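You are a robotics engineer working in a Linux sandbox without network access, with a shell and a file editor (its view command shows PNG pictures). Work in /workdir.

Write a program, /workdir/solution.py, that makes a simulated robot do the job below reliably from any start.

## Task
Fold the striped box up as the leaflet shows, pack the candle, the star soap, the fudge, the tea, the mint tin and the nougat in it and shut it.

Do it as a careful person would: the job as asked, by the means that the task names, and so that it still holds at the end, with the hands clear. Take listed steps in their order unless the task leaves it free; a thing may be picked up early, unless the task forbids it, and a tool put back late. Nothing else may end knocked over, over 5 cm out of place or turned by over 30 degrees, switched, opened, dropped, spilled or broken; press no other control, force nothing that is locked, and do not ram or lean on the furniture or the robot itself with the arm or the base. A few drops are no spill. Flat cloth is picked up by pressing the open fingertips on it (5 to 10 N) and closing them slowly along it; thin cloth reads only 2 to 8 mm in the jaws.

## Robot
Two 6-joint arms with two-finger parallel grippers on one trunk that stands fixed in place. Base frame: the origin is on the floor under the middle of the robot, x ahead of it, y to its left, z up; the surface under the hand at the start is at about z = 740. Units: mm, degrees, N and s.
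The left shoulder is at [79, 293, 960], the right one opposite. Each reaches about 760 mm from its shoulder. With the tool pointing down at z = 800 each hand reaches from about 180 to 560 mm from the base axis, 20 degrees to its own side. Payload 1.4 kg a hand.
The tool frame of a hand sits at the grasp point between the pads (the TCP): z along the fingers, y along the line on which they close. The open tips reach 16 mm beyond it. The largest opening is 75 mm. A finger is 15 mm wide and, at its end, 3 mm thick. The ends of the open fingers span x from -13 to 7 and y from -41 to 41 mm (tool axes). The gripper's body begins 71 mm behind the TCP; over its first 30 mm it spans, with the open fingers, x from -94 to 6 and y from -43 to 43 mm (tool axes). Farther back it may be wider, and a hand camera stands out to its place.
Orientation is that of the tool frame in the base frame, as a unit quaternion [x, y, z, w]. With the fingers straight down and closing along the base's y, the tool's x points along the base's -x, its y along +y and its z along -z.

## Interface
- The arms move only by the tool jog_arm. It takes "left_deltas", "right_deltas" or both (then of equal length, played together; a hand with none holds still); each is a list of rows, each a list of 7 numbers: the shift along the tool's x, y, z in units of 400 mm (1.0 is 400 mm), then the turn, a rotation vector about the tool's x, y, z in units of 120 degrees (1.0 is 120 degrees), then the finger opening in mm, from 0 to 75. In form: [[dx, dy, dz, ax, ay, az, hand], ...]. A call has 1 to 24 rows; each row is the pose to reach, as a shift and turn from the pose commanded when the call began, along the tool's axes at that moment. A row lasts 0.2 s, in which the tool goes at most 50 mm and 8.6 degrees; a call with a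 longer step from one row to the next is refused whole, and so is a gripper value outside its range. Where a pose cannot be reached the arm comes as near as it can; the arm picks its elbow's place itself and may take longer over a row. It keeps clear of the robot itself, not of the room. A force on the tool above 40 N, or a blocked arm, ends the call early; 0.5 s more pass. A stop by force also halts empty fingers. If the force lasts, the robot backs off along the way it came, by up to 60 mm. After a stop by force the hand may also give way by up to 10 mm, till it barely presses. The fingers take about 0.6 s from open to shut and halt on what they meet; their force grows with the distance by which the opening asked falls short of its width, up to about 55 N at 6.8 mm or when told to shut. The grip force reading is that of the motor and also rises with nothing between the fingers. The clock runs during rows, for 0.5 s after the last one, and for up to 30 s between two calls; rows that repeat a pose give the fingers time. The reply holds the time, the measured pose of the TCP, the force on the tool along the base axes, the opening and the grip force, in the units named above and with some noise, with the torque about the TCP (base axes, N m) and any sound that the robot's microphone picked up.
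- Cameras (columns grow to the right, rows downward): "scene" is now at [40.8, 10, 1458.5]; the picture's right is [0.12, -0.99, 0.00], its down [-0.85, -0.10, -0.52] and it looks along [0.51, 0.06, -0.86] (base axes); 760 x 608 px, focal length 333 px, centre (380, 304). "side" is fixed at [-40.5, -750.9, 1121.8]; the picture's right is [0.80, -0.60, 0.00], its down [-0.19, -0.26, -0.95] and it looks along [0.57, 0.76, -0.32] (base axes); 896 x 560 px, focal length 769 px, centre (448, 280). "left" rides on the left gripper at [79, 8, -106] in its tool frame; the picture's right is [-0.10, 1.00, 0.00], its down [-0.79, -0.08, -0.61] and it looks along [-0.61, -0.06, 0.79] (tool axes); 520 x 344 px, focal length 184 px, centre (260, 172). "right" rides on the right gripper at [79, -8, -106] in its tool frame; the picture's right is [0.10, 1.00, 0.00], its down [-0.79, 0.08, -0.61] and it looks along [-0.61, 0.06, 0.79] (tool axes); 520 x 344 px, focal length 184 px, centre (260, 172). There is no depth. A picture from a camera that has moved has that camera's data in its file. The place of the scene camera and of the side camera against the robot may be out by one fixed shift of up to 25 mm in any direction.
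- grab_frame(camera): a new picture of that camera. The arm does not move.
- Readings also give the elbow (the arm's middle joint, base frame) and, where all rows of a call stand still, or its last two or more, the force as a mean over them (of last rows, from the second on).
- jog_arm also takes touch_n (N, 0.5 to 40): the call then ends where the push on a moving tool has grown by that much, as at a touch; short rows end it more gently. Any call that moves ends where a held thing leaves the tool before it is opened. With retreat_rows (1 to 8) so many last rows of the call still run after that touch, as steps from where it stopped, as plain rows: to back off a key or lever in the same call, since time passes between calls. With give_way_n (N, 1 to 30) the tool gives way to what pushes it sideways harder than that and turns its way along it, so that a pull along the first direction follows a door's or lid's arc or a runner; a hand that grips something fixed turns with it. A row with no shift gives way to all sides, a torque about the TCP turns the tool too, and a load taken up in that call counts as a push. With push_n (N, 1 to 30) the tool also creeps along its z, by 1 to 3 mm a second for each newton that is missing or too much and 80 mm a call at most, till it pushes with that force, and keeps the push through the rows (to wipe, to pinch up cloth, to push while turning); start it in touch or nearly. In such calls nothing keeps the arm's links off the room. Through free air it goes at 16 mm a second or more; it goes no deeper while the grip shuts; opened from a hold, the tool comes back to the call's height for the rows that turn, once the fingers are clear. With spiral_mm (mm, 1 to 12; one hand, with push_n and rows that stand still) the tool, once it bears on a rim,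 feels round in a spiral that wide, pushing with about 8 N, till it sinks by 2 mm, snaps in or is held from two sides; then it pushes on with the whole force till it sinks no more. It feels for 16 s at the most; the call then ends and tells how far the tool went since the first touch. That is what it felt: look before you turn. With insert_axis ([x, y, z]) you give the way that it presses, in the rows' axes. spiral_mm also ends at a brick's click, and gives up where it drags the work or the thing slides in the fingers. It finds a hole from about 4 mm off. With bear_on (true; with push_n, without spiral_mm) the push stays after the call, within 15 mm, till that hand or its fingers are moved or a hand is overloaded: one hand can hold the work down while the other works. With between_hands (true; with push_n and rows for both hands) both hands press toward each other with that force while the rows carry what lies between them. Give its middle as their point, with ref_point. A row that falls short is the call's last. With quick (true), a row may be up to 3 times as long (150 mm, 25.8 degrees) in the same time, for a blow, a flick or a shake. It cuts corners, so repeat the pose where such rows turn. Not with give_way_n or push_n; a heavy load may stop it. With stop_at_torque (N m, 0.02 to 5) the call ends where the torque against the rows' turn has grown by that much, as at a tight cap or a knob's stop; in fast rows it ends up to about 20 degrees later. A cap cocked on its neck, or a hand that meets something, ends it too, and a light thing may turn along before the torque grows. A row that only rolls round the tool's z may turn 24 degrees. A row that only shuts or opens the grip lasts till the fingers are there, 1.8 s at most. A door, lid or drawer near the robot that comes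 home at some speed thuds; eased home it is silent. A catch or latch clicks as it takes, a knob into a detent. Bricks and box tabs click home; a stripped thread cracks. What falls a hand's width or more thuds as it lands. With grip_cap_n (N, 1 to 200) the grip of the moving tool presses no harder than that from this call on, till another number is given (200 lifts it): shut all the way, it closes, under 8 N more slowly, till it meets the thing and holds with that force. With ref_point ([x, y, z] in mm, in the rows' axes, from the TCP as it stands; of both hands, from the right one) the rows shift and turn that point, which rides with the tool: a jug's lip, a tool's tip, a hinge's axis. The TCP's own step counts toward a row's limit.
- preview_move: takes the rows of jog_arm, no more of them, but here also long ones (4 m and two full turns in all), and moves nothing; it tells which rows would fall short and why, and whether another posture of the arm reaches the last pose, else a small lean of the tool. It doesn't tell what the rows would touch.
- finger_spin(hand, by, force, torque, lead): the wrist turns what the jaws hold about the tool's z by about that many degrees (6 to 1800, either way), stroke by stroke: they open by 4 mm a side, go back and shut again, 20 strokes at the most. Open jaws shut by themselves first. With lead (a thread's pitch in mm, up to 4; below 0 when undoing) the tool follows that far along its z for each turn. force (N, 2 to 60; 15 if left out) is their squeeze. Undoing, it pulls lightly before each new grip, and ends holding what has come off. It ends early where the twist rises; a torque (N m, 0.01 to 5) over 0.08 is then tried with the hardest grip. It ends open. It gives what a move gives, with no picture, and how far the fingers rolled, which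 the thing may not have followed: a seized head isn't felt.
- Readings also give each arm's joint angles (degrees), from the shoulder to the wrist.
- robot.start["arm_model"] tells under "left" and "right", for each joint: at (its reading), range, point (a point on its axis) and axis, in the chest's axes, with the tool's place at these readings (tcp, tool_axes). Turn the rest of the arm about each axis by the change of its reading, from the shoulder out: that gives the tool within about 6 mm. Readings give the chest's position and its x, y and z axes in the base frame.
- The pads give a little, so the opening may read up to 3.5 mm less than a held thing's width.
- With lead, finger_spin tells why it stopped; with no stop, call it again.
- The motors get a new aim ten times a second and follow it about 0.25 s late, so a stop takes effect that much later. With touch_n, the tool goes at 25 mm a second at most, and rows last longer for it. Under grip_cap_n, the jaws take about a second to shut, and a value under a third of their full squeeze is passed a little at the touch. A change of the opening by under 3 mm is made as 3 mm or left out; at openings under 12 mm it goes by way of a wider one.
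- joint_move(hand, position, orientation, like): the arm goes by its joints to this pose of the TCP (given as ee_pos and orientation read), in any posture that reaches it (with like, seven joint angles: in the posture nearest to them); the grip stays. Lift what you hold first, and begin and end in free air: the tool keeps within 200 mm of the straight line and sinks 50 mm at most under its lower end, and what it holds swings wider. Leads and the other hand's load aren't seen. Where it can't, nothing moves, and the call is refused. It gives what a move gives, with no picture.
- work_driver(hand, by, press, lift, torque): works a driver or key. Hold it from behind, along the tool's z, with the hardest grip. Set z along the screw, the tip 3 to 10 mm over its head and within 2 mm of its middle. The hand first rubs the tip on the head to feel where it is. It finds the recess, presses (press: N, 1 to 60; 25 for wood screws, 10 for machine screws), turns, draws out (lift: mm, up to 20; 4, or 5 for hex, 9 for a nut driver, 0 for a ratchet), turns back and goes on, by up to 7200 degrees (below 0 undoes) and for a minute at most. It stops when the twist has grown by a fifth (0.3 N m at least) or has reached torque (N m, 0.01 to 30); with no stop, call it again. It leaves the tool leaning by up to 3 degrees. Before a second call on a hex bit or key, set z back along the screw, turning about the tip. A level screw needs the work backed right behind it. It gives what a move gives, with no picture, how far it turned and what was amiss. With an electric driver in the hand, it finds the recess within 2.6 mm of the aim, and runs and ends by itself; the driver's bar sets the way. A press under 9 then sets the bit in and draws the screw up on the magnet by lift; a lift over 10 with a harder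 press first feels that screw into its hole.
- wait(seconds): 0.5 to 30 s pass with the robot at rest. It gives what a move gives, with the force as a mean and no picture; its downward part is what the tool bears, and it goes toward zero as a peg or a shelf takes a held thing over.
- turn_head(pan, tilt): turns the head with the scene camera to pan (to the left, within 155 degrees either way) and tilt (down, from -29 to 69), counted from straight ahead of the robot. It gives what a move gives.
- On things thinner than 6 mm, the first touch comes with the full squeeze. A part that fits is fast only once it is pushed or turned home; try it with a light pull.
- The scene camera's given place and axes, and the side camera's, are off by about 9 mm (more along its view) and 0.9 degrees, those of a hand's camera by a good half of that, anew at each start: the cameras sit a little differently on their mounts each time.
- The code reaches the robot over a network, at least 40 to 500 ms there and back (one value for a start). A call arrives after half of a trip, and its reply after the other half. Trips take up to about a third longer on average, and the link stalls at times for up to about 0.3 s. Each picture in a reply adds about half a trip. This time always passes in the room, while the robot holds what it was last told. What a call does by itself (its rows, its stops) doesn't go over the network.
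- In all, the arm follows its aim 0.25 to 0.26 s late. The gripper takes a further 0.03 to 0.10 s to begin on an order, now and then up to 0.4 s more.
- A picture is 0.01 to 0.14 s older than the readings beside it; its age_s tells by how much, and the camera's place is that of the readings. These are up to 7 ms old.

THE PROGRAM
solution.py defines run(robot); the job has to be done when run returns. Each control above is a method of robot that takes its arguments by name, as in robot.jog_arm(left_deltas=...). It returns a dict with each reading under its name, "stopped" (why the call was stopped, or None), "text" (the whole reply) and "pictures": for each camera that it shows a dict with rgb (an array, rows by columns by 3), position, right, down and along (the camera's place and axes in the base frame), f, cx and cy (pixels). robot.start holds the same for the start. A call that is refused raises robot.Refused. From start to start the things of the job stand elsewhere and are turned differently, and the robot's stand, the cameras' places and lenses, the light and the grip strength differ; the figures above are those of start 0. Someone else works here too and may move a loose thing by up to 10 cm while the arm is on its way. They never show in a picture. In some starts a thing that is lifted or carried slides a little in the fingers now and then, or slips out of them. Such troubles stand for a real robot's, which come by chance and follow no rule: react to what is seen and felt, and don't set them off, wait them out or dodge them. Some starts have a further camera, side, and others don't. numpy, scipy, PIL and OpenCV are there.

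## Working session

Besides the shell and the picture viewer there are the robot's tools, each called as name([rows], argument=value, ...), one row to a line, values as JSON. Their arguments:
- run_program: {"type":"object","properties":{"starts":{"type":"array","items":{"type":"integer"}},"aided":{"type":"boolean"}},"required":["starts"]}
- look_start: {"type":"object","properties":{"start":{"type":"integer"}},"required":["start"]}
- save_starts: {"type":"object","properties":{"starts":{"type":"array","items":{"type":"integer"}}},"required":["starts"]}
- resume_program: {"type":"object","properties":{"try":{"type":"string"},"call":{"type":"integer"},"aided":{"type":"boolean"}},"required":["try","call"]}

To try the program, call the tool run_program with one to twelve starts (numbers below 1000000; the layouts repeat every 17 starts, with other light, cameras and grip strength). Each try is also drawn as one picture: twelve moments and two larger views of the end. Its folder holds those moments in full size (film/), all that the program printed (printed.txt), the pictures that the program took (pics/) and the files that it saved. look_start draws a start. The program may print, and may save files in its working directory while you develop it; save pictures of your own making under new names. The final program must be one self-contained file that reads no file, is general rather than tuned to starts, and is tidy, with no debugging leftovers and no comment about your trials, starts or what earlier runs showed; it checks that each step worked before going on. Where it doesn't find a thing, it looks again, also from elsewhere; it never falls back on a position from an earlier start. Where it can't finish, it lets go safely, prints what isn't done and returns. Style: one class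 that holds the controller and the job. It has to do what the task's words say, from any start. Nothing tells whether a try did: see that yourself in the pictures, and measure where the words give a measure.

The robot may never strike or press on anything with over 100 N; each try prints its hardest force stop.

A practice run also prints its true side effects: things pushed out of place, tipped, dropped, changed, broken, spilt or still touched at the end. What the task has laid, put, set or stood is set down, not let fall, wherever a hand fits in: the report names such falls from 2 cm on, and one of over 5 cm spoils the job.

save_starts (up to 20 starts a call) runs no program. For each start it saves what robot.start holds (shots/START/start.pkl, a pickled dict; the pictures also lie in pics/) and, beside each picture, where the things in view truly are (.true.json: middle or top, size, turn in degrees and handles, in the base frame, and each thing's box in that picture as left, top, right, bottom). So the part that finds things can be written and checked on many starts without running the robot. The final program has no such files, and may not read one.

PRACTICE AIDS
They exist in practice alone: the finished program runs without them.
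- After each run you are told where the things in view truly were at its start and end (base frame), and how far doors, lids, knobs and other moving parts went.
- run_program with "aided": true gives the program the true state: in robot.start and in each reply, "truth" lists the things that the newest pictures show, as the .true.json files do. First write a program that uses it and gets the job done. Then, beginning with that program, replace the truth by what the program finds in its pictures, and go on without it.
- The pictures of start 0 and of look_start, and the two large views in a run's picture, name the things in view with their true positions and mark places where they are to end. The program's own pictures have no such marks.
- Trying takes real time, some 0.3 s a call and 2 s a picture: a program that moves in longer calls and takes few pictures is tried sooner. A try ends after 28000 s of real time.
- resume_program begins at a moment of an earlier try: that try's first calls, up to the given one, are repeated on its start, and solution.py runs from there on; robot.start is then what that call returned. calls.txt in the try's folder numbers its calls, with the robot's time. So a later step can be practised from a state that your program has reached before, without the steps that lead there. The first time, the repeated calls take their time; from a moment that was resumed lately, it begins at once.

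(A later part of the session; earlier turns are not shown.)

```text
truly, parts that move: striped box right front ear turns from 90 (shut) to 0 (open) degrees: -0 at the start, -9.8 to 152.4 on the way, 89.6 at the end; striped box inner wall turns from 90 (shut) to 0 (open) degrees: -0 at the start, -0.2 to 127.5 on the way, 88.1 at the end; striped box wall top turns from 90 (shut) to 0 (open) degrees: -0 at the start, -0.6 to 96.7 on the way, 91.1 at the end; striped box front wall turns from 90 (shut) to 0 (open) degrees: -0 at the start, -1.4 to 90.5 on the way, 89.5 at the end; striped box right side turns from 90 (shut) to 0 (open) degrees: -0 at the start, -0 to 144.8 on the way, 89.4 at the end; striped box left front ear turns from 90 (shut) to 0 (open) degrees: -0 at the start, -11.1 to 153.2 on the way, 89.6 at the end; striped box right back ear turns from 90 (shut) to 0 (open) degrees: 0 at the start, -8.8 to 152.1 on the way, 89.5 at the end; striped box right lid wing turns from 90 (shut) to 0 (open) degrees: 0 at the start, -0.6 to 159.3 on the way, 89.7 at the end
Next: prepare the work
Next: raise the sides
Next: set the sides upright
Next: bend the inner wall
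Next: fold the near front ear
Next: fold the far front ear
Next: raise the front wall
Next: roll and lock the inner wall
Next: fold the far back ear
Next: fold the near back ear
Next: raise the back wall
Next: crease the near wing
Next: crease the far wing
Next: crease the flap
Trouble: stopped in row 4 (right hand): the arm was blocked; the commanded pose is now the measured one
Next: set the box down
Next: pack the candle
Next: pack the star soap
Next: pack the fudge
Next: pack the tea
Trouble: stopped in row 5 (left hand): the held thing left the tool; the commanded pose is now the measured one
Next: pack the mint tin
Next: pack the nougat
Next: check that all is packed
Next: shut the lid
Next: take the hands away
The box is folded, packed and shut.

start 96: the program ran to its end; ended at 1464 s after 654 calls; force stops 0; side effects: nougat was let fall 3 cm into its place; picture: runs/091_start96/film.png
truly, at the start (base frame, mm): striped box middle [440.0, -150.0, 741.0], turned -149.0 degrees; candle middle [499.0, 144.0, 759.0], turned -100.0 degrees; striped box inside top [441.0, -151.0, 742.0], turned -149.0 degrees; star soap middle [484.0, 75.0, 758.0], turned -113.0 degrees; fudge middle [422.0, 163.0, 758.0], turned -17.0 degrees; tea middle [404.0, 96.0, 759.0], turned -98.0 degrees; mint tin middle [344.0, 183.0, 758.0], turned -116.0 degrees; nougat middle [327.0, 116.0, 758.0], turned -10.0 degrees; treats board middle [413.0, 130.0, 744.0], turned -104.0 degrees; striped box right front ear middle [291.0, -126.0, 741.0], turned to -0.0 degrees (shut 90.0, open 0.0); striped box front wall middle [392.0, -68.0, 741.0], turned to -0.0 degrees (shut 90.0, open 0.0); striped box wall top middle [377.0, -43.0, 741.0], turned to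 -0.0 degrees (shut 90.0, open 0.0); striped box inner wall middle [363.0, -19.0, 741.0], turned to -0.0 degrees (shut 90.0, open 0.0); striped box right side middle [339.0, -210.0, 741.0], turned to -0.0 degrees (shut 90.0, open 0.0); striped box right back ear middle [388.0, -291.0, 741.0], turned to 0.0 degrees (shut 90.0, open 0.0); striped box left front ear middle [492.0, -8.0, 741.0], turned to -0.0 degrees (shut 90.0, open 0.0)
truly, at the end (base frame, mm): striped box middle [385.0, -102.0, 741.0], turned 170.0 degrees; candle middle [423.0, -132.0, 752.0], turned -160.0 degrees; striped box inside top [385.0, -103.0, 742.0], turned 170.0 degrees; star soap middle [338.0, -121.0, 751.0], turned 171.0 degrees; fudge middle [381.0, -131.0, 751.0], turned -99.0 degrees; tea middle [431.0, -81.0, 752.0], turned -100.0 degrees; mint tin middle [346.0, -67.0, 751.0], turned -117.0 degrees; nougat middle [313.0, 117.0, 758.0], turned -10.0 degrees; striped box lid flap middle [345.0, -342.0, 819.0], turned to 76.5 degrees (shut 90.0, open 0.0); treats board middle [413.0, 130.0, 744.0], turned -104.0 degrees; striped box right lid wing middle [270.0, -264.0, 797.0], turned to 90.6 degrees (shut 90.0, open 0.0); striped box lid middle [355.0, -281.0, 777.0], turned to -0.5 degrees (shut 90.0, open 0.0); striped box right front ear middle [336.0, -25.0, 767.0], turned to 89.6 degrees (shut 90.0, open 0.0); striped box wall top middle [397.0, -35.0, 793.0], turned to 89.6 degrees (shut 90.0, open 0.0); striped box left lid wing middle [442.0, -293.0, 797.0], turned to 90.7 degrees (shut 90.0, open 0.0); striped box front wall middle [397.0, -33.0, 767.0], turned to 89.5 degrees (shut 90.0, open 0.0)
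truly, parts that move: striped box right front ear turns from 90 (shut) to 0 (open) degrees: -0 at the start, -13.2 to 152.3 on the way, 89.6 at the end; striped box front wall turns from 90 (shut) to 0 (open) degrees: -0 at the start, -0.6 to 90.5 on the way, 89.5 at the end; striped box wall top turns from 90 (shut) to 0 (open) degrees: -0 at the start, -1.4 to 94.4 on the way, 89.6 at the end; striped box inner wall turns from 90 (shut) to 0 (open) degrees: -0 at the start, -0.5 to 128.7 on the way, 89.6 at the end; striped box right side turns from 90 (shut) to 0 (open) degrees: -0 at the start, -0 to 147.1 on the way, 89.5 at the end; striped box right back ear turns from 90 (shut) to 0 (open) degrees: 0 at the start, -13.5 to 153.1 on the way, 85.4 at the end; striped box left front ear turns from 90 (shut) to 0 (open) degrees: -0 at the start, -12.7 to 152.9 on the way, 89.6 at the end; striped box right lid wing turns from 90 (shut) to 0 (open) degrees: 0 at the start, -0.7 to 158.9 on the way, 90.6 at the end
Next: prepare the work
Next: raise the sides
Next: set the sides upright
Next: bend the inner wall
Next: fold the near front ear
Next: fold the far front ear
Next: raise the front wall
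Next: roll and lock the inner wall
Next: fold the far back ear
Next: fold the near back ear
Next: raise the back wall
Next: crease the near wing
Next: crease the far wing
Next: crease the flap
Next: set the box down
Next: pack the candle
Next: pack the star soap
Next: pack the fudge
Next: pack the tea
Next: pack the mint tin
Trouble: stopped in row 9 (left hand): the held thing left the tool; the commanded pose is now the measured one
Next: pack the nougat
Trouble: stopped in row 5 (left hand): the held thing left the tool; the commanded pose is now the measured one
Trouble: the nougat is out of reach
Trouble: the nougat is out of reach
Trouble: the nougat is out of reach
Trouble: the nougat is out of reach
Not done: pack the nougat, check that all is packed, shut the lid, take the hands away

start 97: the program ran to its end; ended at 1322 s after 648 calls; force stops 0; side effects: none; picture: runs/091_start97/film.png
truly, at the start (base frame, mm): striped box middle [349.0, -191.0, 741.0], turned 172.0 degrees; candle middle [415.0, 218.0, 759.0], turned 26.0 degrees; striped box inside top [349.0, -192.0, 742.0], turned 172.0 degrees; star soap middle [479.0, 246.0, 758.0], turned 13.0 degrees; fudge middle [444.0, 144.0, 758.0], turned 109.0 degrees; tea middle [510.0, 170.0, 759.0], turned 28.0 degrees; mint tin middle [474.0, 70.0, 758.0], turned 10.0 degrees; nougat middle [539.0, 96.0, 758.0], turned 116.0 degrees; striped box front wall middle [363.0, -96.0, 741.0], turned to -0.0 degrees (shut 90.0, open 0.0); striped box wall top middle [367.0, -68.0, 741.0], turned to -0.0 degrees (shut 90.0, open 0.0); striped box right front ear middle [248.0, -78.0, 741.0], turned to -0.0 degrees (shut 90.0, open 0.0); striped box right side middle [233.0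, -173.0, 741.0], turned to -0.0 degrees (shut 90.0, open 0.0); striped box inner wall middle [371.0, -40.0, 741.0], turned to -0.0 degrees (shut 90.0, open 0.0); striped box back wall middle [335.0, -285.0, 741.0], turned to -0.0 degrees (shut 90.0, open 0.0); striped box left front ear middle [479.0, -112.0, 741.0], turned to -0.0 degrees (shut 90.0, open 0.0); striped box right back ear middle [220.0, -268.0, 741.0], turned to 0.0 degrees (shut 90.0, open 0.0)
truly, at the end (base frame, mm): striped box middle [397.0, -72.0, 741.0], turned 174.0 degrees; candle middle [436.0, -101.0, 752.0], turned -26.0 degrees; striped box inside top [397.0, -73.0, 742.0], turned 174.0 degrees; star soap middle [351.0, -91.0, 751.0], turned -42.0 degrees; fudge middle [391.0, -102.0, 751.0], turned 84.0 degrees; tea middle [441.0, -51.0, 752.0], turned -6.0 degrees; mint tin middle [357.0, -40.0, 751.0], turned -37.0 degrees; nougat middle [398.0, -45.0, 751.0], turned 84.0 degrees; treats board middle [477.0, 157.0, 744.0], turned 22.0 degrees; striped box right front ear middle [343.0, 2.0, 767.0], turned to 89.6 degrees (shut 90.0, open 0.0); striped box wall top middle [405.0, -5.0, 793.0], turned to 92.3 degrees (shut 90.0, open 0.0); striped box front wall middle [405.0, -3.0, 767.0], turned to 89.5 degrees (shut 90.0, open 0.0); striped box inner wall middle [405.0, -8.0, 767.0], turned to 86.9 degrees (shut 90.0, open 0.0); striped box lid flap middle [404.0, -11.0, 765.0], turned to 87.0 degrees (shut 90.0, open 0.0); striped box left front ear middle [467.0, -12.0, 767.0], turned to 89.6 degrees (shut 90.0, open 0.0); striped box right side middle [307.0, -62.0, 767.0], turned to 89.4 degrees (shut 90.0, open 0.0)
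truly, parts that move: striped box front wall turns from 90 (shut) to 0 (open) degrees: -0 at the start, -1.9 to 90.5 on the way, 89.5 at the end; striped box wall top turns from 90 (shut) to 0 (open) degrees: -0 at the start, -0.7 to 96.9 on the way, 92.3 at the end; striped box right front ear turns from 90 (shut) to 0 (open) degrees: -0 at the start, -12.9 to 152.8 on the way, 89.6 at the end; striped box right side turns from 90 (shut) to 0 (open) degrees: -0 at the start, -0 to 147 on the way, 89.4 at the end; striped box inner wall turns from 90 (shut) to 0 (open) degrees: -0 at the start, -0.1 to 127.9 on the way, 86.9 at the end; striped box back wall turns from 90 (shut) to 0 (open) degrees: -0 at the start, -1 to 90.5 on the way, 89.5 at the end; striped box left front ear turns from 90 (shut) to 0 (open) degrees: -0 at the start, -14.1 to 152.9 on the way, 89.6 at the end; striped box right back ear turns from 90 (shut) to 0 (open) degrees: 0 at the start, -13.2 to 151.2 on the way, 89.6 at the end
Next: prepare the work
Next: raise the sides
Next: set the sides upright
Next: bend the inner wall
Next: fold the near front ear
Next: fold the far front ear
Next: raise the front wall
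Next: roll and lock the inner wall
Next: fold the far back ear
Next: fold the near back ear
Next: raise the back wall
Next: crease the near wing
Next: crease the far wing
Next: crease the flap
Next: set the box down
Next: pack the candle
Next: pack the star soap
Trouble: the star soap isn't between the fingers
Next: pack the fudge
Next: pack the tea
Next: pack the mint tin
Next: pack the nougat
Next: check that all is packed
Next: shut the lid
Next: take the hands away
The box is folded, packed and shut.

start 98: the program ran to its end; ended at 1468 s after 674 calls; force stops 1, the hardest at 45 N; side effects: none; picture: runs/091_start98/film.png
truly, at the start (base frame, mm): striped box middle [333.0, -111.0, 741.0], turned 169.0 degrees; candle middle [284.0, 350.0, 759.0], turned -17.0 degrees; striped box inside top [333.0, -112.0, 742.0], turned 169.0 degrees; star soap middle [351.0, 327.0, 758.0], turned -30.0 degrees; fudge middle [256.0, 275.0, 758.0], turned 66.0 degrees; tea middle [321.0, 250.0, 759.0], turned -15.0 degrees; mint tin middle [227.0, 200.0, 758.0], turned -33.0 degrees; nougat middle [292.0, 175.0, 758.0], turned 73.0 degrees; striped box right front ear middle [238.0, 7.0, 741.0], turned to -0.0 degrees (shut 90.0, open 0.0); striped box wall top middle [358.0, 11.0, 741.0], turned to -0.0 degrees (shut 90.0, open 0.0); striped box inner wall middle [363.0, 38.0, 741.0], turned to -0.0 degrees (shut 90.0, open 0.0); striped box front wall middle [352.0, -17.0, 741.0], turned to -0.0 degrees (shut 90.0, open 0.0); striped box right side middle [218.0, -88.0, 741.0], turned to -0.0 degrees (shut 90.0, open 0.0); treats board middle [288.0, 263.0, 744.0], turned -21.0 degrees; striped box left front ear middle [467.0, -40.0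, 741.0], turned to -0.0 degrees (shut 90.0, open 0.0); striped box right back ear middle [200.0, -181.0, 741.0], turned to 0.0 degrees (shut 90.0, open 0.0)
truly, at the end (base frame, mm): striped box middle [395.0, -45.0, 741.0], turned 169.0 degrees; candle middle [429.0, -83.0, 752.0], turned -73.0 degrees; striped box inside top [395.0, -46.0, 742.0], turned 169.0 degrees; star soap middle [348.0, -70.0, 751.0], turned -118.0 degrees; fudge middle [388.0, -73.0, 751.0], turned -100.0 degrees; tea middle [440.0, -25.0, 752.0], turned -100.0 degrees; mint tin middle [354.0, -8.0, 751.0], turned -50.0 degrees; nougat middle [399.0, -18.0, 751.0], turned 79.0 degrees; treats board middle [277.0, 257.0, 744.0], turned -22.0 degrees; striped box wall top middle [408.0, 21.0, 793.0], turned to 85.0 degrees (shut 90.0, open 0.0); striped box front wall middle [409.0, 23.0, 767.0], turned to 89.5 degrees (shut 90.0, open 0.0); striped box inner wall middle [408.0, 18.0, 768.0], turned to 94.2 degrees (shut 90.0, open 0.0); striped box lid flap middle [407.0, 15.0, 768.0], turned to 86.2 degrees (shut 90.0, open 0.0); striped box right side middle [306.0, -28.0, 767.0], turned to 89.8 degrees (shut 90.0, open 0.0); striped box right lid wing middle [308.0, -31.0, 771.0], turned to 88.2 degrees (shut 90.0, open 0.0); striped box left front ear middle [469.0, 9.0, 767.0], turned to 89.6 degrees (shut 90.0, open 0.0)
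truly, parts that move: striped box right front ear turns from 90 (shut) to 0 (open) degrees: -0 at the start, -17.5 to 151.6 on the way, 89.6 at the end; striped box wall top turns from 90 (shut) to 0 (open) degrees: -0 at the start, -1.4 to 90.2 on the way, 85 at the end; striped box inner wall turns from 90 (shut) to 0 (open) degrees: -0 at the start, -0.1 to 129.5 on the way, 94.2 at the end; striped box front wall turns from 90 (shut) to 0 (open) degrees: -0 at the start, -1.6 to 90.5 on the way, 89.5 at the end; striped box right side turns from 90 (shut) to 0 (open) degrees: -0 at the start, -0 to 148.8 on the way, 89.8 at the end; striped box left front ear turns from 90 (shut) to 0 (open) degrees: -0 at the start, -8.8 to 152.5 on the way, 89.6 at the end; striped box right back ear turns from 90 (shut) to 0 (open) degrees: 0 at the start, -17.9 to 152.6 on the way, 89.5 at the end; striped box lid flap turns from 90 (shut) to 0 (open) degrees: 0 at the start, -20 to 135 on the way, 86.2 at the end
Next: prepare the work
Next: raise the sides
Next: set the sides upright
Next: bend the inner wall
Next: fold the near front ear
Next: fold the far front ear
Next: raise the front wall
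Next: roll and lock the inner wall
Next: fold the far back ear
Next: fold the near back ear
Next: raise the back wall
Next: crease the near wing
Next: crease the far wing
Next: crease the flap
Next: set the box down
Next: pack the candle
Next: pack the star soap
Next: pack the fudge
Next: pack the tea
Next: pack the mint tin
Trouble: stopped in row 8 (left hand): the force on the tool passed its limit at 45 N (the readings are from after the stop); the commanded pose is now the measured one
Trouble: stopped in row 3 (left hand): the held thing left the tool; the commanded pose is now the measured one
Next: pack the nougat
Next: check that all is packed
Next: shut the lid
Next: take the hands away
The box is folded, packed and shut.

start 99: the program ran to its end; ended at 1282 s after 630 calls; force stops 0; side effects: none; picture: runs/091_start99/film.png
truly, at the start (base frame, mm): striped box middle [359.0, -146.0, 741.0], turned 141.0 degrees; candle middle [316.0, 202.0, 760.0], turned 43.0 degrees; striped box inside top [358.0, -147.0, 742.0], turned 141.0 degrees; star soap middle [369.0, 248.0, 758.0], turned 30.0 degrees; fudge middle [367.0, 140.0, 760.0], turned 126.0 degrees; tea middle [421.0, 185.0, 760.0], turned 45.0 degrees; mint tin middle [418.0, 79.0, 760.0], turned 27.0 degrees; nougat middle [472.0, 123.0, 759.0], turned 133.0 degrees; striped box right side middle [267.0, -73.0, 741.0], turned to 0.0 degrees (shut 90.0, open 0.0); striped box right front ear middle [328.0, 2.0, 741.0], turned to -0.0 degrees (shut 90.0, open 0.0); treats board middle [394.0, 162.0, 746.0], turned 39.0 degrees; striped box right back ear middle [208.0, -147.0, 741.0], turned to 0.0 degrees (shut 90.0, open 0.0); striped box front wall middle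 [418.0, -72.0, 741.0], turned to 0.0 degrees (shut 90.0, open 0.0); striped box wall top middle [436.0, -50.0, 741.0], turned to -0.1 degrees (shut 90.0, open 0.0); striped box inner wall middle [454.0, -28.0, 741.0], turned to -0.0 degrees (shut 90.0, open 0.0); striped box back wall middle [299.0, -221.0, 741.0], turned to 0.0 degrees (shut 90.0, open 0.0)
truly, at the end (base frame, mm): striped box middle [361.0, -92.0, 741.0], turned 173.0 degrees; candle middle [400.0, -120.0, 752.0], turned -6.0 degrees; striped box inside top [361.0, -93.0, 742.0], turned 173.0 degrees; star soap middle [316.0, -111.0, 751.0], turned -45.0 degrees; fudge middle [357.0, -119.0, 751.0], turned 83.0 degrees; tea middle [406.0, -71.0, 752.0], turned -6.0 degrees; mint tin middle [320.0, -60.0, 751.0], turned 149.0 degrees; nougat middle [364.0, -64.0, 751.0], turned 83.0 degrees; treats board middle [394.0, 163.0, 744.0], turned 39.0 degrees; striped box right front ear middle [308.0, -18.0, 767.0], turned to 89.6 degrees (shut 90.0, open 0.0); striped box wall top middle [369.0, -25.0, 793.0], turned to 91.9 degrees (shut 90.0, open 0.0); striped box front wall middle [370.0, -23.0, 767.0], turned to 89.5 degrees (shut 90.0, open 0.0); striped box lid flap middle [369.0, -31.0, 772.0], turned to 88.0 degrees (shut 90.0, open 0.0); striped box inner wall middle [369.0, -28.0, 767.0], turned to 87.3 degrees (shut 90.0, open 0.0); striped box left front ear middle [431.0, -32.0, 767.0], turned to 89.6 degrees (shut 90.0, open 0.0); striped box right lid wing middle [274.0, -83.0, 774.0], turned to 88.2 degrees (shut 90.0, open 0.0)
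truly, parts that move: striped box right side turns from 90 (shut) to 0 (open) degrees: 0 at the start, 0 to 145.3 on the way, 89.4 at the end; striped box right front ear turns from 90 (shut) to 0 (open) degrees: -0 at the start, -9.4 to 152.8 on the way, 89.6 at the end; striped box right back ear turns from 90 (shut) to 0 (open) degrees: 0 at the start, -9.7 to 151.2 on the way, 89.5 at the end; striped box front wall turns from 90 (shut) to 0 (open) degrees: 0 at the start, -0.5 to 90.5 on the way, 89.5 at the end; striped box wall top turns from 90 (shut) to 0 (open) degrees: -0.1 at the start, -0.9 to 97.4 on the way, 91.9 at the end; striped box inner wall turns from 90 (shut) to 0 (open) degrees: -0 at the start, -0.1 to 133.6 on the way, 87.3 at the end; striped box back wall turns from 90 (shut) to 0 (open) degrees: 0 at the start, -1.4 to 90.5 on the way, 87.7 at the end; striped box lid flap turns from 90 (shut) to 0 (open) degrees: 0 at the start, -13.2 to 134.9 on the way, 88 at the end
Next: prepare the work
Next: raise the sides
Next: set the sides upright
Next: bend the inner wall
Next: fold the near front ear
Next: fold the far front ear
Next: raise the front wall
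Next: roll and lock the inner wall
Next: fold the far back ear
Next: fold the near back ear
Next: raise the back wall
Next: crease the near wing
Next: crease the far wing
Next: crease the flap
Next: set the box down
Next: pack the candle
Next: pack the star soap
Next: pack the fudge
Next: pack the tea
Next: pack the mint tin
Trouble: stopped in row 5 (left hand): the held thing left the tool; the commanded pose is now the measured one
Next: pack the nougat
Next: check that all is packed
Next: shut the lid
Next: take the hands away
The box is folded, packed and shut.

start 100: the program ran to its end; ended at 1431 s after 611 calls; force stops 0; side effects: none; picture: runs/091_start100/film.png
truly, at the start (base frame, mm): striped box middle [266.0, -249.0, 741.0], turned 173.0 degrees; candle middle [290.0, 169.0, 759.0], turned 19.0 degrees; striped box inside top [266.0, -250.0, 742.0], turned 173.0 degrees; star soap middle [358.0, 190.0, 758.0], turned 6.0 degrees; fudge middle [311.0, 92.0, 758.0], turned 102.0 degrees; tea middle [379.0, 110.0, 759.0], turned 21.0 degrees; mint tin middle [332.0, 15.0, 758.0], turned 3.0 degrees; nougat middle [400.0, 33.0, 758.0], turned 109.0 degrees; treats board middle [345.0, 101.0, 744.0], turned 15.0 degrees; striped box inner wall middle [284.0, -98.0, 741.0], turned to -0.0 degrees (shut 90.0, open 0.0); striped box wall top middle [281.0, -126.0, 741.0], turned to -0.0 degrees (shut 90.0, open 0.0); striped box front wall middle [278.0, -154.0, 741.0], turned to -0.0 degrees (shut 90.0, open 0.0); striped box right front ear middle [162.0, -139.0, 741.0], turned to -0.0 degrees (shut 90.0, open 0.0); striped box left front ear middle [394.0, -167.0, 741.0], turned to -0.0 degrees (shut 90.0, open 0.0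); striped box right side middle [150.0, -234.0, 741.0], turned to -0.0 degrees (shut 90.0, open 0.0); striped box left side middle [382.0, -263.0, 741.0], turned to -0.0 degrees (shut 90.0, open 0.0)
truly, at the end (base frame, mm): striped box middle [357.0, -125.0, 741.0], turned 176.0 degrees; candle middle [397.0, -154.0, 752.0], turned -19.0 degrees; striped box inside top [357.0, -126.0, 742.0], turned 176.0 degrees; star soap middle [312.0, -148.0, 751.0], turned -41.0 degrees; fudge middle [356.0, -154.0, 751.0], turned 86.0 degrees; tea middle [403.0, -104.0, 752.0], turned -4.0 degrees; mint tin middle [316.0, -95.0, 751.0], turned -21.0 degrees; nougat middle [358.0, -98.0, 751.0], turned 86.0 degrees; treats board middle [345.0, 101.0, 744.0], turned 15.0 degrees; striped box wall top middle [362.0, -57.0, 793.0], turned to 83.8 degrees (shut 90.0, open 0.0); striped box right front ear middle [301.0, -53.0, 767.0], turned to 89.6 degrees (shut 90.0, open 0.0); striped box front wall middle [363.0, -55.0, 767.0], turned to 89.5 degrees (shut 90.0, open 0.0); striped box inner wall middle [362.0, -60.0, 768.0], turned to 95.3 degrees (shut 90.0, open 0.0); striped box right back ear middle [290.0, -187.0, 767.0], turned to 89.5 degrees (shut 90.0, open 0.0); striped box lid flap middle [362.0, -64.0, 770.0], turned to 87.1 degrees (shut 90.0, open 0.0); striped box back wall middle [352.0, -195.0, 767.0], turned to 87.7 degrees (shut 90.0, open 0.0)
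truly, parts that move: striped box inner wall turns from 90 (shut) to 0 (open) degrees: -0 at the start, -0 to 128.3 on the way, 95.3 at the end; striped box wall top turns from 90 (shut) to 0 (open) degrees: -0 at the start, -1.5 to 90.2 on the way, 83.8 at the end; striped box front wall turns from 90 (shut) to 0 (open) degrees: -0 at the start, -0.3 to 90.5 on the way, 89.5 at the end; striped box right front ear turns from 90 (shut) to 0 (open) degrees: -0 at the start, -8.3 to 153 on the way, 89.6 at the end; striped box left front ear turns from 90 (shut) to 0 (open) degrees: -0 at the start, -14.8 to 153.3 on the way, 89.6 at the end; striped box right side turns from 90 (shut) to 0 (open) degrees: -0 at the start, -0 to 144.7 on the way, 90.2 at the end; striped box left side turns from 90 (shut) to 0 (open) degrees: -0 at the start, -0 to 147.9 on the way, 89.4 at the end; striped box lid flap turns from 90 (shut) to 0 (open) degrees: 0 at the start, -14.8 to 135.7 on the way, 87.1 at the end
Next: prepare the work
Next: raise the sides
Next: set the sides upright
Next: bend the inner wall
Next: fold the near front ear
Next: fold the far front ear
Next: raise the front wall
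Next: roll and lock the inner wall
Next: fold the far back ear
Next: fold the near back ear
Next: raise the back wall
Next: crease the near wing
Next: crease the far wing
Next: crease the flap
Next: set the box down
Next: pack the candle
Next: pack the star soap
Next: pack the fudge
Next: pack the tea
Next: pack the mint tin
Next: pack the nougat
Next: check that all is packed
Next: shut the lid
Next: take the hands away
The box is folded, packed and shut.

start 101: the program ran to its end; ended at 1335 s after 648 calls; force stops 0; side effects: none; picture: runs/091_start101/film.png
truly, at the start (base frame, mm): striped box middle [325.0, -103.0, 741.0], turned 167.0 degrees; candle middle [388.0, 230.0, 759.0], turned -4.0 degrees; striped box inside top [325.0, -104.0, 742.0], turned 167.0 degrees; star soap middle [458.0, 222.0, 758.0], turned -17.0 degrees; fudge middle [378.0, 150.0, 760.0], turned 79.0 degrees; tea middle [447.0, 141.0, 760.0], turned -2.0 degrees; mint tin middle [367.0, 71.0, 760.0], turned -20.0 degrees; nougat middle [437.0, 62.0, 760.0], turned 86.0 degrees; striped box front wall middle [347.0, -10.0, 741.0], turned to -0.1 degrees (shut 90.0, open 0.0); striped box right side middle [211.0, -76.0, 741.0], turned to 0.0 degrees (shut 90.0, open 0.0); striped box back wall middle [304.0, -196.0, 741.0], turned to 0.0 degrees (shut 90.0, open 0.0); striped box wall top middle [354.0, 18.0, 741.0], turned to 0.0 degrees (shut 90.0, open 0.0); striped box left side middle [439.0, -130.0, 741.0], turned to -0.0 degrees (shut 90.0, open 0.0); striped box right front ear middle [234.0, 18.0, 741.0], turned to -0.0 degrees (shut 90.0, open 0.0); striped box inner wall middle [360.0, 45.0, 741.0], turned to 0.0 degrees (shut 90.0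, open 0.0); striped box right back ear middle [190.0, -169.0, 741.0], turned to 0.0 degrees (shut 90.0, open 0.0)
truly, at the end (base frame, mm): striped box middle [390.0, -71.0, 741.0], turned 179.0 degrees; candle middle [433.0, -102.0, 752.0], turned -57.0 degrees; striped box inside top [390.0, -72.0, 742.0], turned 179.0 degrees; star soap middle [346.0, -100.0, 751.0], turned -40.0 degrees; fudge middle [388.0, -103.0, 751.0], turned 88.0 degrees; tea middle [432.0, -47.0, 752.0], turned -91.0 degrees; mint tin middle [346.0, -41.0, 751.0], turned -54.0 degrees; nougat middle [389.0, -44.0, 751.0], turned 89.0 degrees; treats board middle [413.0, 146.0, 744.0], turned -7.0 degrees; striped box right front ear middle [330.0, -2.0, 767.0], turned to 89.6 degrees (shut 90.0, open 0.0); striped box wall top middle [392.0, -3.0, 793.0], turned to 90.1 degrees (shut 90.0, open 0.0); striped box front wall middle [392.0, -1.0, 767.0], turned to 89.5 degrees (shut 90.0, open 0.0); striped box lid flap middle [392.0, -9.0, 775.0], turned to 88.9 degrees (shut 90.0, open 0.0); striped box inner wall middle [392.0, -6.0, 767.0], turned to 89.1 degrees (shut 90.0, open 0.0); striped box left front ear middle [454.0, -5.0, 767.0], turned to 89.6 degrees (shut 90.0, open 0.0); striped box right lid wing middle [303.0, -70.0, 775.0], turned to 89.9 degrees (shut 90.0, open 0.0)
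truly, parts that move: striped box front wall turns from 90 (shut) to 0 (open) degrees: -0.1 at the start, -1 to 90.5 on the way, 89.5 at the end; striped box right side turns from 90 (shut) to 0 (open) degrees: 0 at the start, 0 to 147.6 on the way, 89.4 at the end; striped box back wall turns from 90 (shut) to 0 (open) degrees: 0 at the start, -0.6 to 90.5 on the way, 87.6 at the end; striped box wall top turns from 90 (shut) to 0 (open) degrees: 0 at the start, -1.1 to 95.8 on the way, 90.1 at the end; striped box left side turns from 90 (shut) to 0 (open) degrees: -0 at the start, -0 to 146 on the way, 89.4 at the end; striped box right front ear turns from 90 (shut) to 0 (open) degrees: -0 at the start, -14.1 to 152.7 on the way, 89.6 at the end; striped box inner wall turns from 90 (shut) to 0 (open) degrees: 0 at the start, -0.1 to 132.2 on the way, 89.1 at the end; striped box right back ear turns from 90 (shut) to 0 (open) degrees: 0 at the start, -14.4 to 154.7 on the way, 89.5 at the end
Next: prepare the work
Next: raise the sides
Next: set the sides upright
Next: bend the inner wall
Next: fold the near front ear
Next: fold the far front ear
Next: raise the front wall
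Next: roll and lock the inner wall
Trouble: the front wall didn't lock
Next: fold the far back ear
Next: fold the near back ear
Next: raise the back wall
Next: crease the near wing
Next: crease the far wing
Next: crease the flap
Next: set the box down
Next: pack the candle
Next: pack the star soap
Next: pack the fudge
Next: pack the tea
Next: pack the mint tin
Next: pack the nougat
Next: check that all is packed
Next: shut the lid
Next: take the hands away
The box is folded, packed and shut.

start 102: the program ran to its end; ended at 1566 s after 676 calls; force stops 2, the hardest at 40 N; side effects: none; picture: runs/091_start102/film.png
truly, at the start (base frame, mm): striped box middle [513.0, -133.0, 741.0], turned 169.0 degrees; candle middle [398.0, 155.0, 760.0], turned 40.0 degrees; striped box inside top [513.0, -134.0, 742.0], turned 169.0 degrees; star soap middle [454.0, 198.0, 758.0], turned 27.0 degrees; fudge middle [445.0, 90.0, 760.0], turned 123.0 degrees; tea middle [502.0, 131.0, 760.0], turned 42.0 degrees; mint tin middle [491.0, 26.0, 760.0], turned 24.0 degrees; nougat middle [548.0, 66.0, 760.0], turned 130.0 degrees; striped box right side middle [398.0, -111.0, 741.0], turned to 0.0 degrees (shut 90.0, open 0.0); striped box right front ear middle [417.0, -16.0, 741.0], turned to -0.0 degrees (shut 90.0, open 0.0); striped box right back ear middle [381.0, -204.0, 741.0], turned to 0.0 degrees (shut 90.0, open 0.0); treats board middle [473.0, 111.0, 746.0], turned 36.0 degrees; striped box front wall middle [532.0, -39.0, 741.0], turned to -0.0 degrees (shut 90.0, open 0.0); striped box wall top middle [537.0, -11.0, 741.0], turned to -0.0 degrees (shut 90.0, open 0.0); striped box back wall middle [495.0, -227.0, 741.0],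 turned to 0.0 degrees (shut 90.0, open 0.0); striped box right lid wing middle [371.0, -301.0, 741.0], turned to 0.0 degrees (shut 90.0, open 0.0)
truly, at the end (base frame, mm): striped box middle [356.0, -84.0, 741.0], turned -166.0 degrees; candle middle [401.0, -98.0, 752.0], turned 14.0 degrees; striped box inside top [356.0, -85.0, 742.0], turned -166.0 degrees; star soap middle [320.0, -120.0, 751.0], turned -21.0 degrees; fudge middle [362.0, -114.0, 751.0], turned 104.0 degrees; tea middle [389.0, -52.0, 752.0], turned 15.0 degrees; mint tin middle [306.0, -73.0, 751.0], turned 12.0 degrees; nougat middle [348.0, -61.0, 751.0], turned 104.0 degrees; treats board middle [470.0, 110.0, 744.0], turned 35.0 degrees; striped box wall top middle [339.0, -19.0, 793.0], turned to 86.8 degrees (shut 90.0, open 0.0); striped box front wall middle [339.0, -16.0, 767.0], turned to 89.5 degrees (shut 90.0, open 0.0); striped box left front ear middle [399.0, -4.0, 767.0], turned to 89.6 degrees (shut 90.0, open 0.0); striped box inner wall middle [340.0, -21.0, 768.0], turned to 92.4 degrees (shut 90.0, open 0.0); striped box lid flap middle [341.0, -25.0, 772.0], turned to 88.1 degrees (shut 90.0, open 0.0); striped box right front ear middle [279.0, -34.0, 767.0], turned to 89.6 degrees (shut 90.0, open 0.0); striped box lid middle [357.0, -90.0, 794.0], turned to 91.7 degrees (shut 90.0, open 0.0)
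truly, parts that move: striped box right side turns from 90 (shut) to 0 (open) degrees: 0 at the start, 0 to 149 on the way, 89.4 at the end; striped box right front ear turns from 90 (shut) to 0 (open) degrees: -0 at the start, -18.5 to 152.5 on the way, 89.6 at the end; striped box right back ear turns from 90 (shut) to 0 (open) degrees: 0 at the start, -18.9 to 152.1 on the way, 89.5 at the end; striped box front wall turns from 90 (shut) to 0 (open) degrees: -0 at the start, -1.4 to 90.5 on the way, 89.5 at the end; striped box wall top turns from 90 (shut) to 0 (open) degrees: -0 at the start, -0.6 to 93.1 on the way, 86.8 at the end; striped box back wall turns from 90 (shut) to 0 (open) degrees: 0 at the start, -0.4 to 90.5 on the way, 87.7 at the end; striped box right lid wing turns from 90 (shut) to 0 (open) degrees: 0 at the start, -0.1 to 159.6 on the way, 90.4 at the end; striped box lid flap turns from 90 (shut) to 0 (open) degrees: -0 at the start, -18.3 to 135.5 on the way, 88.1 at the end
Next: prepare the work
Trouble: stopped in row 3 (right hand): the force on the tool passed its limit at 40 N (the readings are from after the stop); the commanded pose is now the measured one
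Next: raise the sides
Next: set the sides upright
Next: bend the inner wall
Next: fold the near front ear
Next: fold the far front ear
Next: raise the front wall
Next: roll and lock the inner wall
Next: fold the far back ear
Next: fold the near back ear
Next: raise the back wall
Next: crease the near wing
Next: crease the far wing
Next: crease the flap
Next: set the box down
Trouble: there is no place for the box where the hands can work on it
Next: pack the candle
Next: pack the star soap
Next: pack the fudge
Next: pack the tea
Next: pack the mint tin
Next: pack the nougat
Trouble: the nougat isn't between the fingers
Next: check that all is packed
Next: shut the lid
Next: take the hands away
The box is folded, packed and shut.

start 103: the program ran to its end; ended at 1239 s after 620 calls; force stops 0; side effects: none; picture: runs/091_start103/film.png
truly, at the start (base frame, mm): striped box middle [318.0, -116.0, 741.0], turned -157.0 degrees; candle middle [378.0, 150.0, 759.0], turned 99.0 degrees; striped box inside top [319.0, -117.0, 742.0], turned -157.0 degrees; star soap middle [370.0, 220.0, 758.0], turned 86.0 degrees; fudge middle [458.0, 157.0, 758.0], turned -178.0 degrees; tea middle [452.0, 227.0, 759.0], turned 101.0 degrees; mint tin middle [538.0, 164.0, 758.0], turned 83.0 degrees; nougat middle [531.0, 234.0, 758.0], turned -171.0 degrees; striped box front wall middle [281.0, -27.0, 741.0], turned to -0.0 degrees (shut 90.0, open 0.0); striped box wall top middle [270.0, -1.0, 741.0], turned to -0.0 degrees (shut 90.0, open 0.0); striped box inner wall middle [259.0, 24.0, 741.0], turned to -0.0 degrees (shut 90.0, open 0.0); striped box right front ear middle [173.0, -72.0, 741.0], turned to -0.0 degrees (shut 90.0, open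 0.0); striped box left front ear middle [388.0, 19.0, 741.0], turned to -0.0 degrees (shut 90.0, open 0.0); striped box right side middle [210.0, -161.0, 741.0], turned to -0.0 degrees (shut 90.0, open 0.0); striped box left side middle [426.0, -70.0, 741.0], turned to -0.0 degrees (shut 90.0, open 0.0); treats board middle [455.0, 192.0, 744.0], turned 95.0 degrees
truly, at the end (base frame, mm): striped box middle [416.0, -62.0, 741.0], turned 174.0 degrees; candle middle [455.0, -92.0, 752.0], turned 59.0 degrees; striped box inside top [416.0, -64.0, 742.0], turned 174.0 degrees; star soap middle [368.0, -85.0, 751.0], turned 31.0 degrees; fudge middle [414.0, -90.0, 751.0], turned 84.0 degrees; tea middle [460.0, -43.0, 752.0], turned 83.0 degrees; mint tin middle [377.0, -31.0, 751.0], turned 23.0 degrees; nougat middle [418.0, -35.0, 751.0], turned 84.0 degrees; treats board middle [455.0, 192.0, 744.0], turned 95.0 degrees; striped box right front ear middle [362.0, 11.0, 767.0], turned to 89.6 degrees (shut 90.0, open 0.0); striped box wall top middle [424.0, 5.0, 793.0], turned to 91.8 degrees (shut 90.0, open 0.0); striped box front wall middle [424.0, 7.0, 767.0], turned to 89.5 degrees (shut 90.0, open 0.0); striped box inner wall middle [423.0, 2.0, 767.0], turned to 87.4 degrees (shut 90.0, open 0.0); striped box lid flap middle [423.0, -1.0, 765.0], turned to 87.4 degrees (shut 90.0, open 0.0); striped box right lid wing middle [329.0, -54.0, 770.0], turned to 89.0 degrees (shut 90.0, open 0.0); striped box right side middle [325.0, -52.0, 767.0], turned to 89.4 degrees (shut 90.0, open 0.0)
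truly, parts that move: striped box front wall turns from 90 (shut) to 0 (open) degrees: -0 at the start, -0.9 to 90.5 on the way, 89.5 at the end; striped box wall top turns from 90 (shut) to 0 (open) degrees: -0 at the start, -0.9 to 96.9 on the way, 91.8 at the end; striped box inner wall turns from 90 (shut) to 0 (open) degrees: -0 at the start, -0.1 to 128 on the way, 87.4 at the end; striped box right front ear turns from 90 (shut) to 0 (open) degrees: -0 at the start, -22.2 to 152.4 on the way, 89.6 at the end; striped box left front ear turns from 90 (shut) to 0 (open) degrees: -0 at the start, -7.3 to 153.3 on the way, 89.6 at the end; striped box right side turns from 90 (shut) to 0 (open) degrees: -0 at the start, -0 to 150.6 on the way, 89.4 at the end; striped box left side turns from 90 (shut) to 0 (open) degrees: -0 at the start, -0 to 144.3 on the way, 89.4 at the end; striped box back wall turns from 90 (shut) to 0 (open) degrees: -0 at the start, -1.3 to 90.5 on the way, 89.8 at the end
Next: prepare the work
Next: raise the sides
Next: set the sides upright
Next: bend the inner wall
Next: fold the near front ear
Next: fold the far front ear
Next: raise the front wall
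Next: roll and lock the inner wall
Next: fold the far back ear
Next: fold the near back ear
Next: raise the back wall
Next: crease the near wing
Next: crease the far wing
Next: crease the flap
Next: set the box down
Next: pack the candle
Next: pack the star soap
Next: pack the fudge
Next: pack the tea
Next: pack the mint tin
Next: pack the nougat
Next: check that all is packed
Next: shut the lid
Next: take the hands away
The box is folded, packed and shut.

start 104: the program ran to its end; ended at 1360 s after 619 calls; force stops 1, the hardest at 40 N; side effects: none; picture: runs/091_start104/film.png
truly, at the start (base frame, mm): striped box middle [506.0, -108.0, 741.0], turned 166.0 degrees; candle middle [463.0, 82.0, 761.0], turned 158.0 degrees; striped box inside top [506.0, -109.0, 742.0], turned 166.0 degrees; star soap middle [399.0, 111.0, 760.0], turned 145.0 degrees; fudge middle [498.0, 153.0, 760.0], turned -119.0 degrees; tea middle [435.0, 184.0, 760.0], turned 160.0 degrees; mint tin middle [533.0, 225.0, 759.0], turned 142.0 degrees; nougat middle [471.0, 256.0, 758.0], turned -112.0 degrees; striped box right side middle [393.0, -80.0, 741.0], turned to 0.0 degrees (shut 90.0, open 0.0); striped box right back ear middle [370.0, -172.0, 741.0], turned to 0.0 degrees (shut 90.0, open 0.0); striped box right front ear middle [416.0, 14.0, 741.0], turned to 0.1 degrees (shut 90.0, open 0.0); treats board middle [467.0, 169.0, 746.0], turned 154.0 degrees; striped box right lid wing middle [356.0, -268.0, 741.0], turned to 0.0 degrees (shut 90.0, open 0.0); striped box back wall middle [483.0, -201.0, 741.0], turned to 0.0 degrees (shut 90.0, open 0.0); striped box front wall middle [530.0, -15.0, 741.0], turned to -0.1 degrees (shut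 90.0, open 0.0); striped box wall top middle [536.0, 12.0, 741.0], turned to -0.0 degrees (shut 90.0, open 0.0)
truly, at the end (base frame, mm): striped box middle [404.0, -69.0, 741.0], turned 176.0 degrees; candle middle [444.0, -98.0, 752.0], turned 120.0 degrees; striped box inside top [404.0, -70.0, 742.0], turned 176.0 degrees; star soap middle [354.0, -95.0, 751.0], turned 101.0 degrees; fudge middle [401.0, -101.0, 751.0], turned -94.0 degrees; tea middle [447.0, -45.0, 752.0], turned 87.0 degrees; mint tin middle [362.0, -39.0, 751.0], turned 80.0 degrees; nougat middle [404.0, -44.0, 751.0], turned -94.0 degrees; treats board middle [467.0, 169.0, 744.0], turned 154.0 degrees; striped box right front ear middle [347.0, 2.0, 767.0], turned to 89.6 degrees (shut 90.0, open 0.0); striped box wall top middle [409.0, -2.0, 793.0], turned to 91.7 degrees (shut 90.0, open 0.0); striped box front wall middle [409.0, 0.0, 767.0], turned to 89.5 degrees (shut 90.0, open 0.0); striped box lid flap middle [409.0, -8.0, 772.0], turned to 87.9 degrees (shut 90.0, open 0.0); striped box inner wall middle [409.0, -5.0, 767.0], turned to 87.5 degrees (shut 90.0, open 0.0); striped box right lid wing middle [317.0, -65.0, 774.0], turned to 89.4 degrees (shut 90.0, open 0.0); striped box left front ear middle [471.0, -6.0, 767.0], turned to 89.6 degrees (shut 90.0, open 0.0)
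truly, parts that move: striped box right side turns from 90 (shut) to 0 (open) degrees: 0 at the start, 0 to 152 on the way, 89.5 at the end; striped box right back ear turns from 90 (shut) to 0 (open) degrees: 0 at the start, -27.5 to 151.2 on the way, 89.5 at the end; striped box right front ear turns from 90 (shut) to 0 (open) degrees: 0.1 at the start, -27.1 to 152.8 on the way, 89.6 at the end; striped box right lid wing turns from 90 (shut) to 0 (open) degrees: 0 at the start, -0.1 to 157.9 on the way, 89.4 at the end; striped box back wall turns from 90 (shut) to 0 (open) degrees: 0 at the start, -0.9 to 90.5 on the way, 87.7 at the end; striped box front wall turns from 90 (shut) to 0 (open) degrees: -0.1 at the start, -1.9 to 90.5 on the way, 89.5 at the end; striped box wall top turns from 90 (shut) to 0 (open) degrees: -0 at the start, -0.7 to 97.1 on the way, 91.7 at the end; striped box lid flap turns from 90 (shut) to 0 (open) degrees: -0 at the start, -11.8 to 136.2 on the way, 87.9 at the end
Next: prepare the work
Next: raise the sides
Next: set the sides upright
Next: bend the inner wall
Next: fold the near front ear
Next: fold the far front ear
Next: raise the front wall
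Next: roll and lock the inner wall
Next: fold the far back ear
Next: fold the near back ear
Next: raise the back wall
Next: crease the near wing
Next: crease the far wing
Next: crease the flap
Next: set the box down
Next: pack the candle
Next: pack the star soap
Next: pack the fudge
Next: pack the tea
Next: pack the mint tin
Next: pack the nougat
Next: check that all is packed
Next: shut the lid
Next: take the hands away
The box is folded, packed and shut.
```

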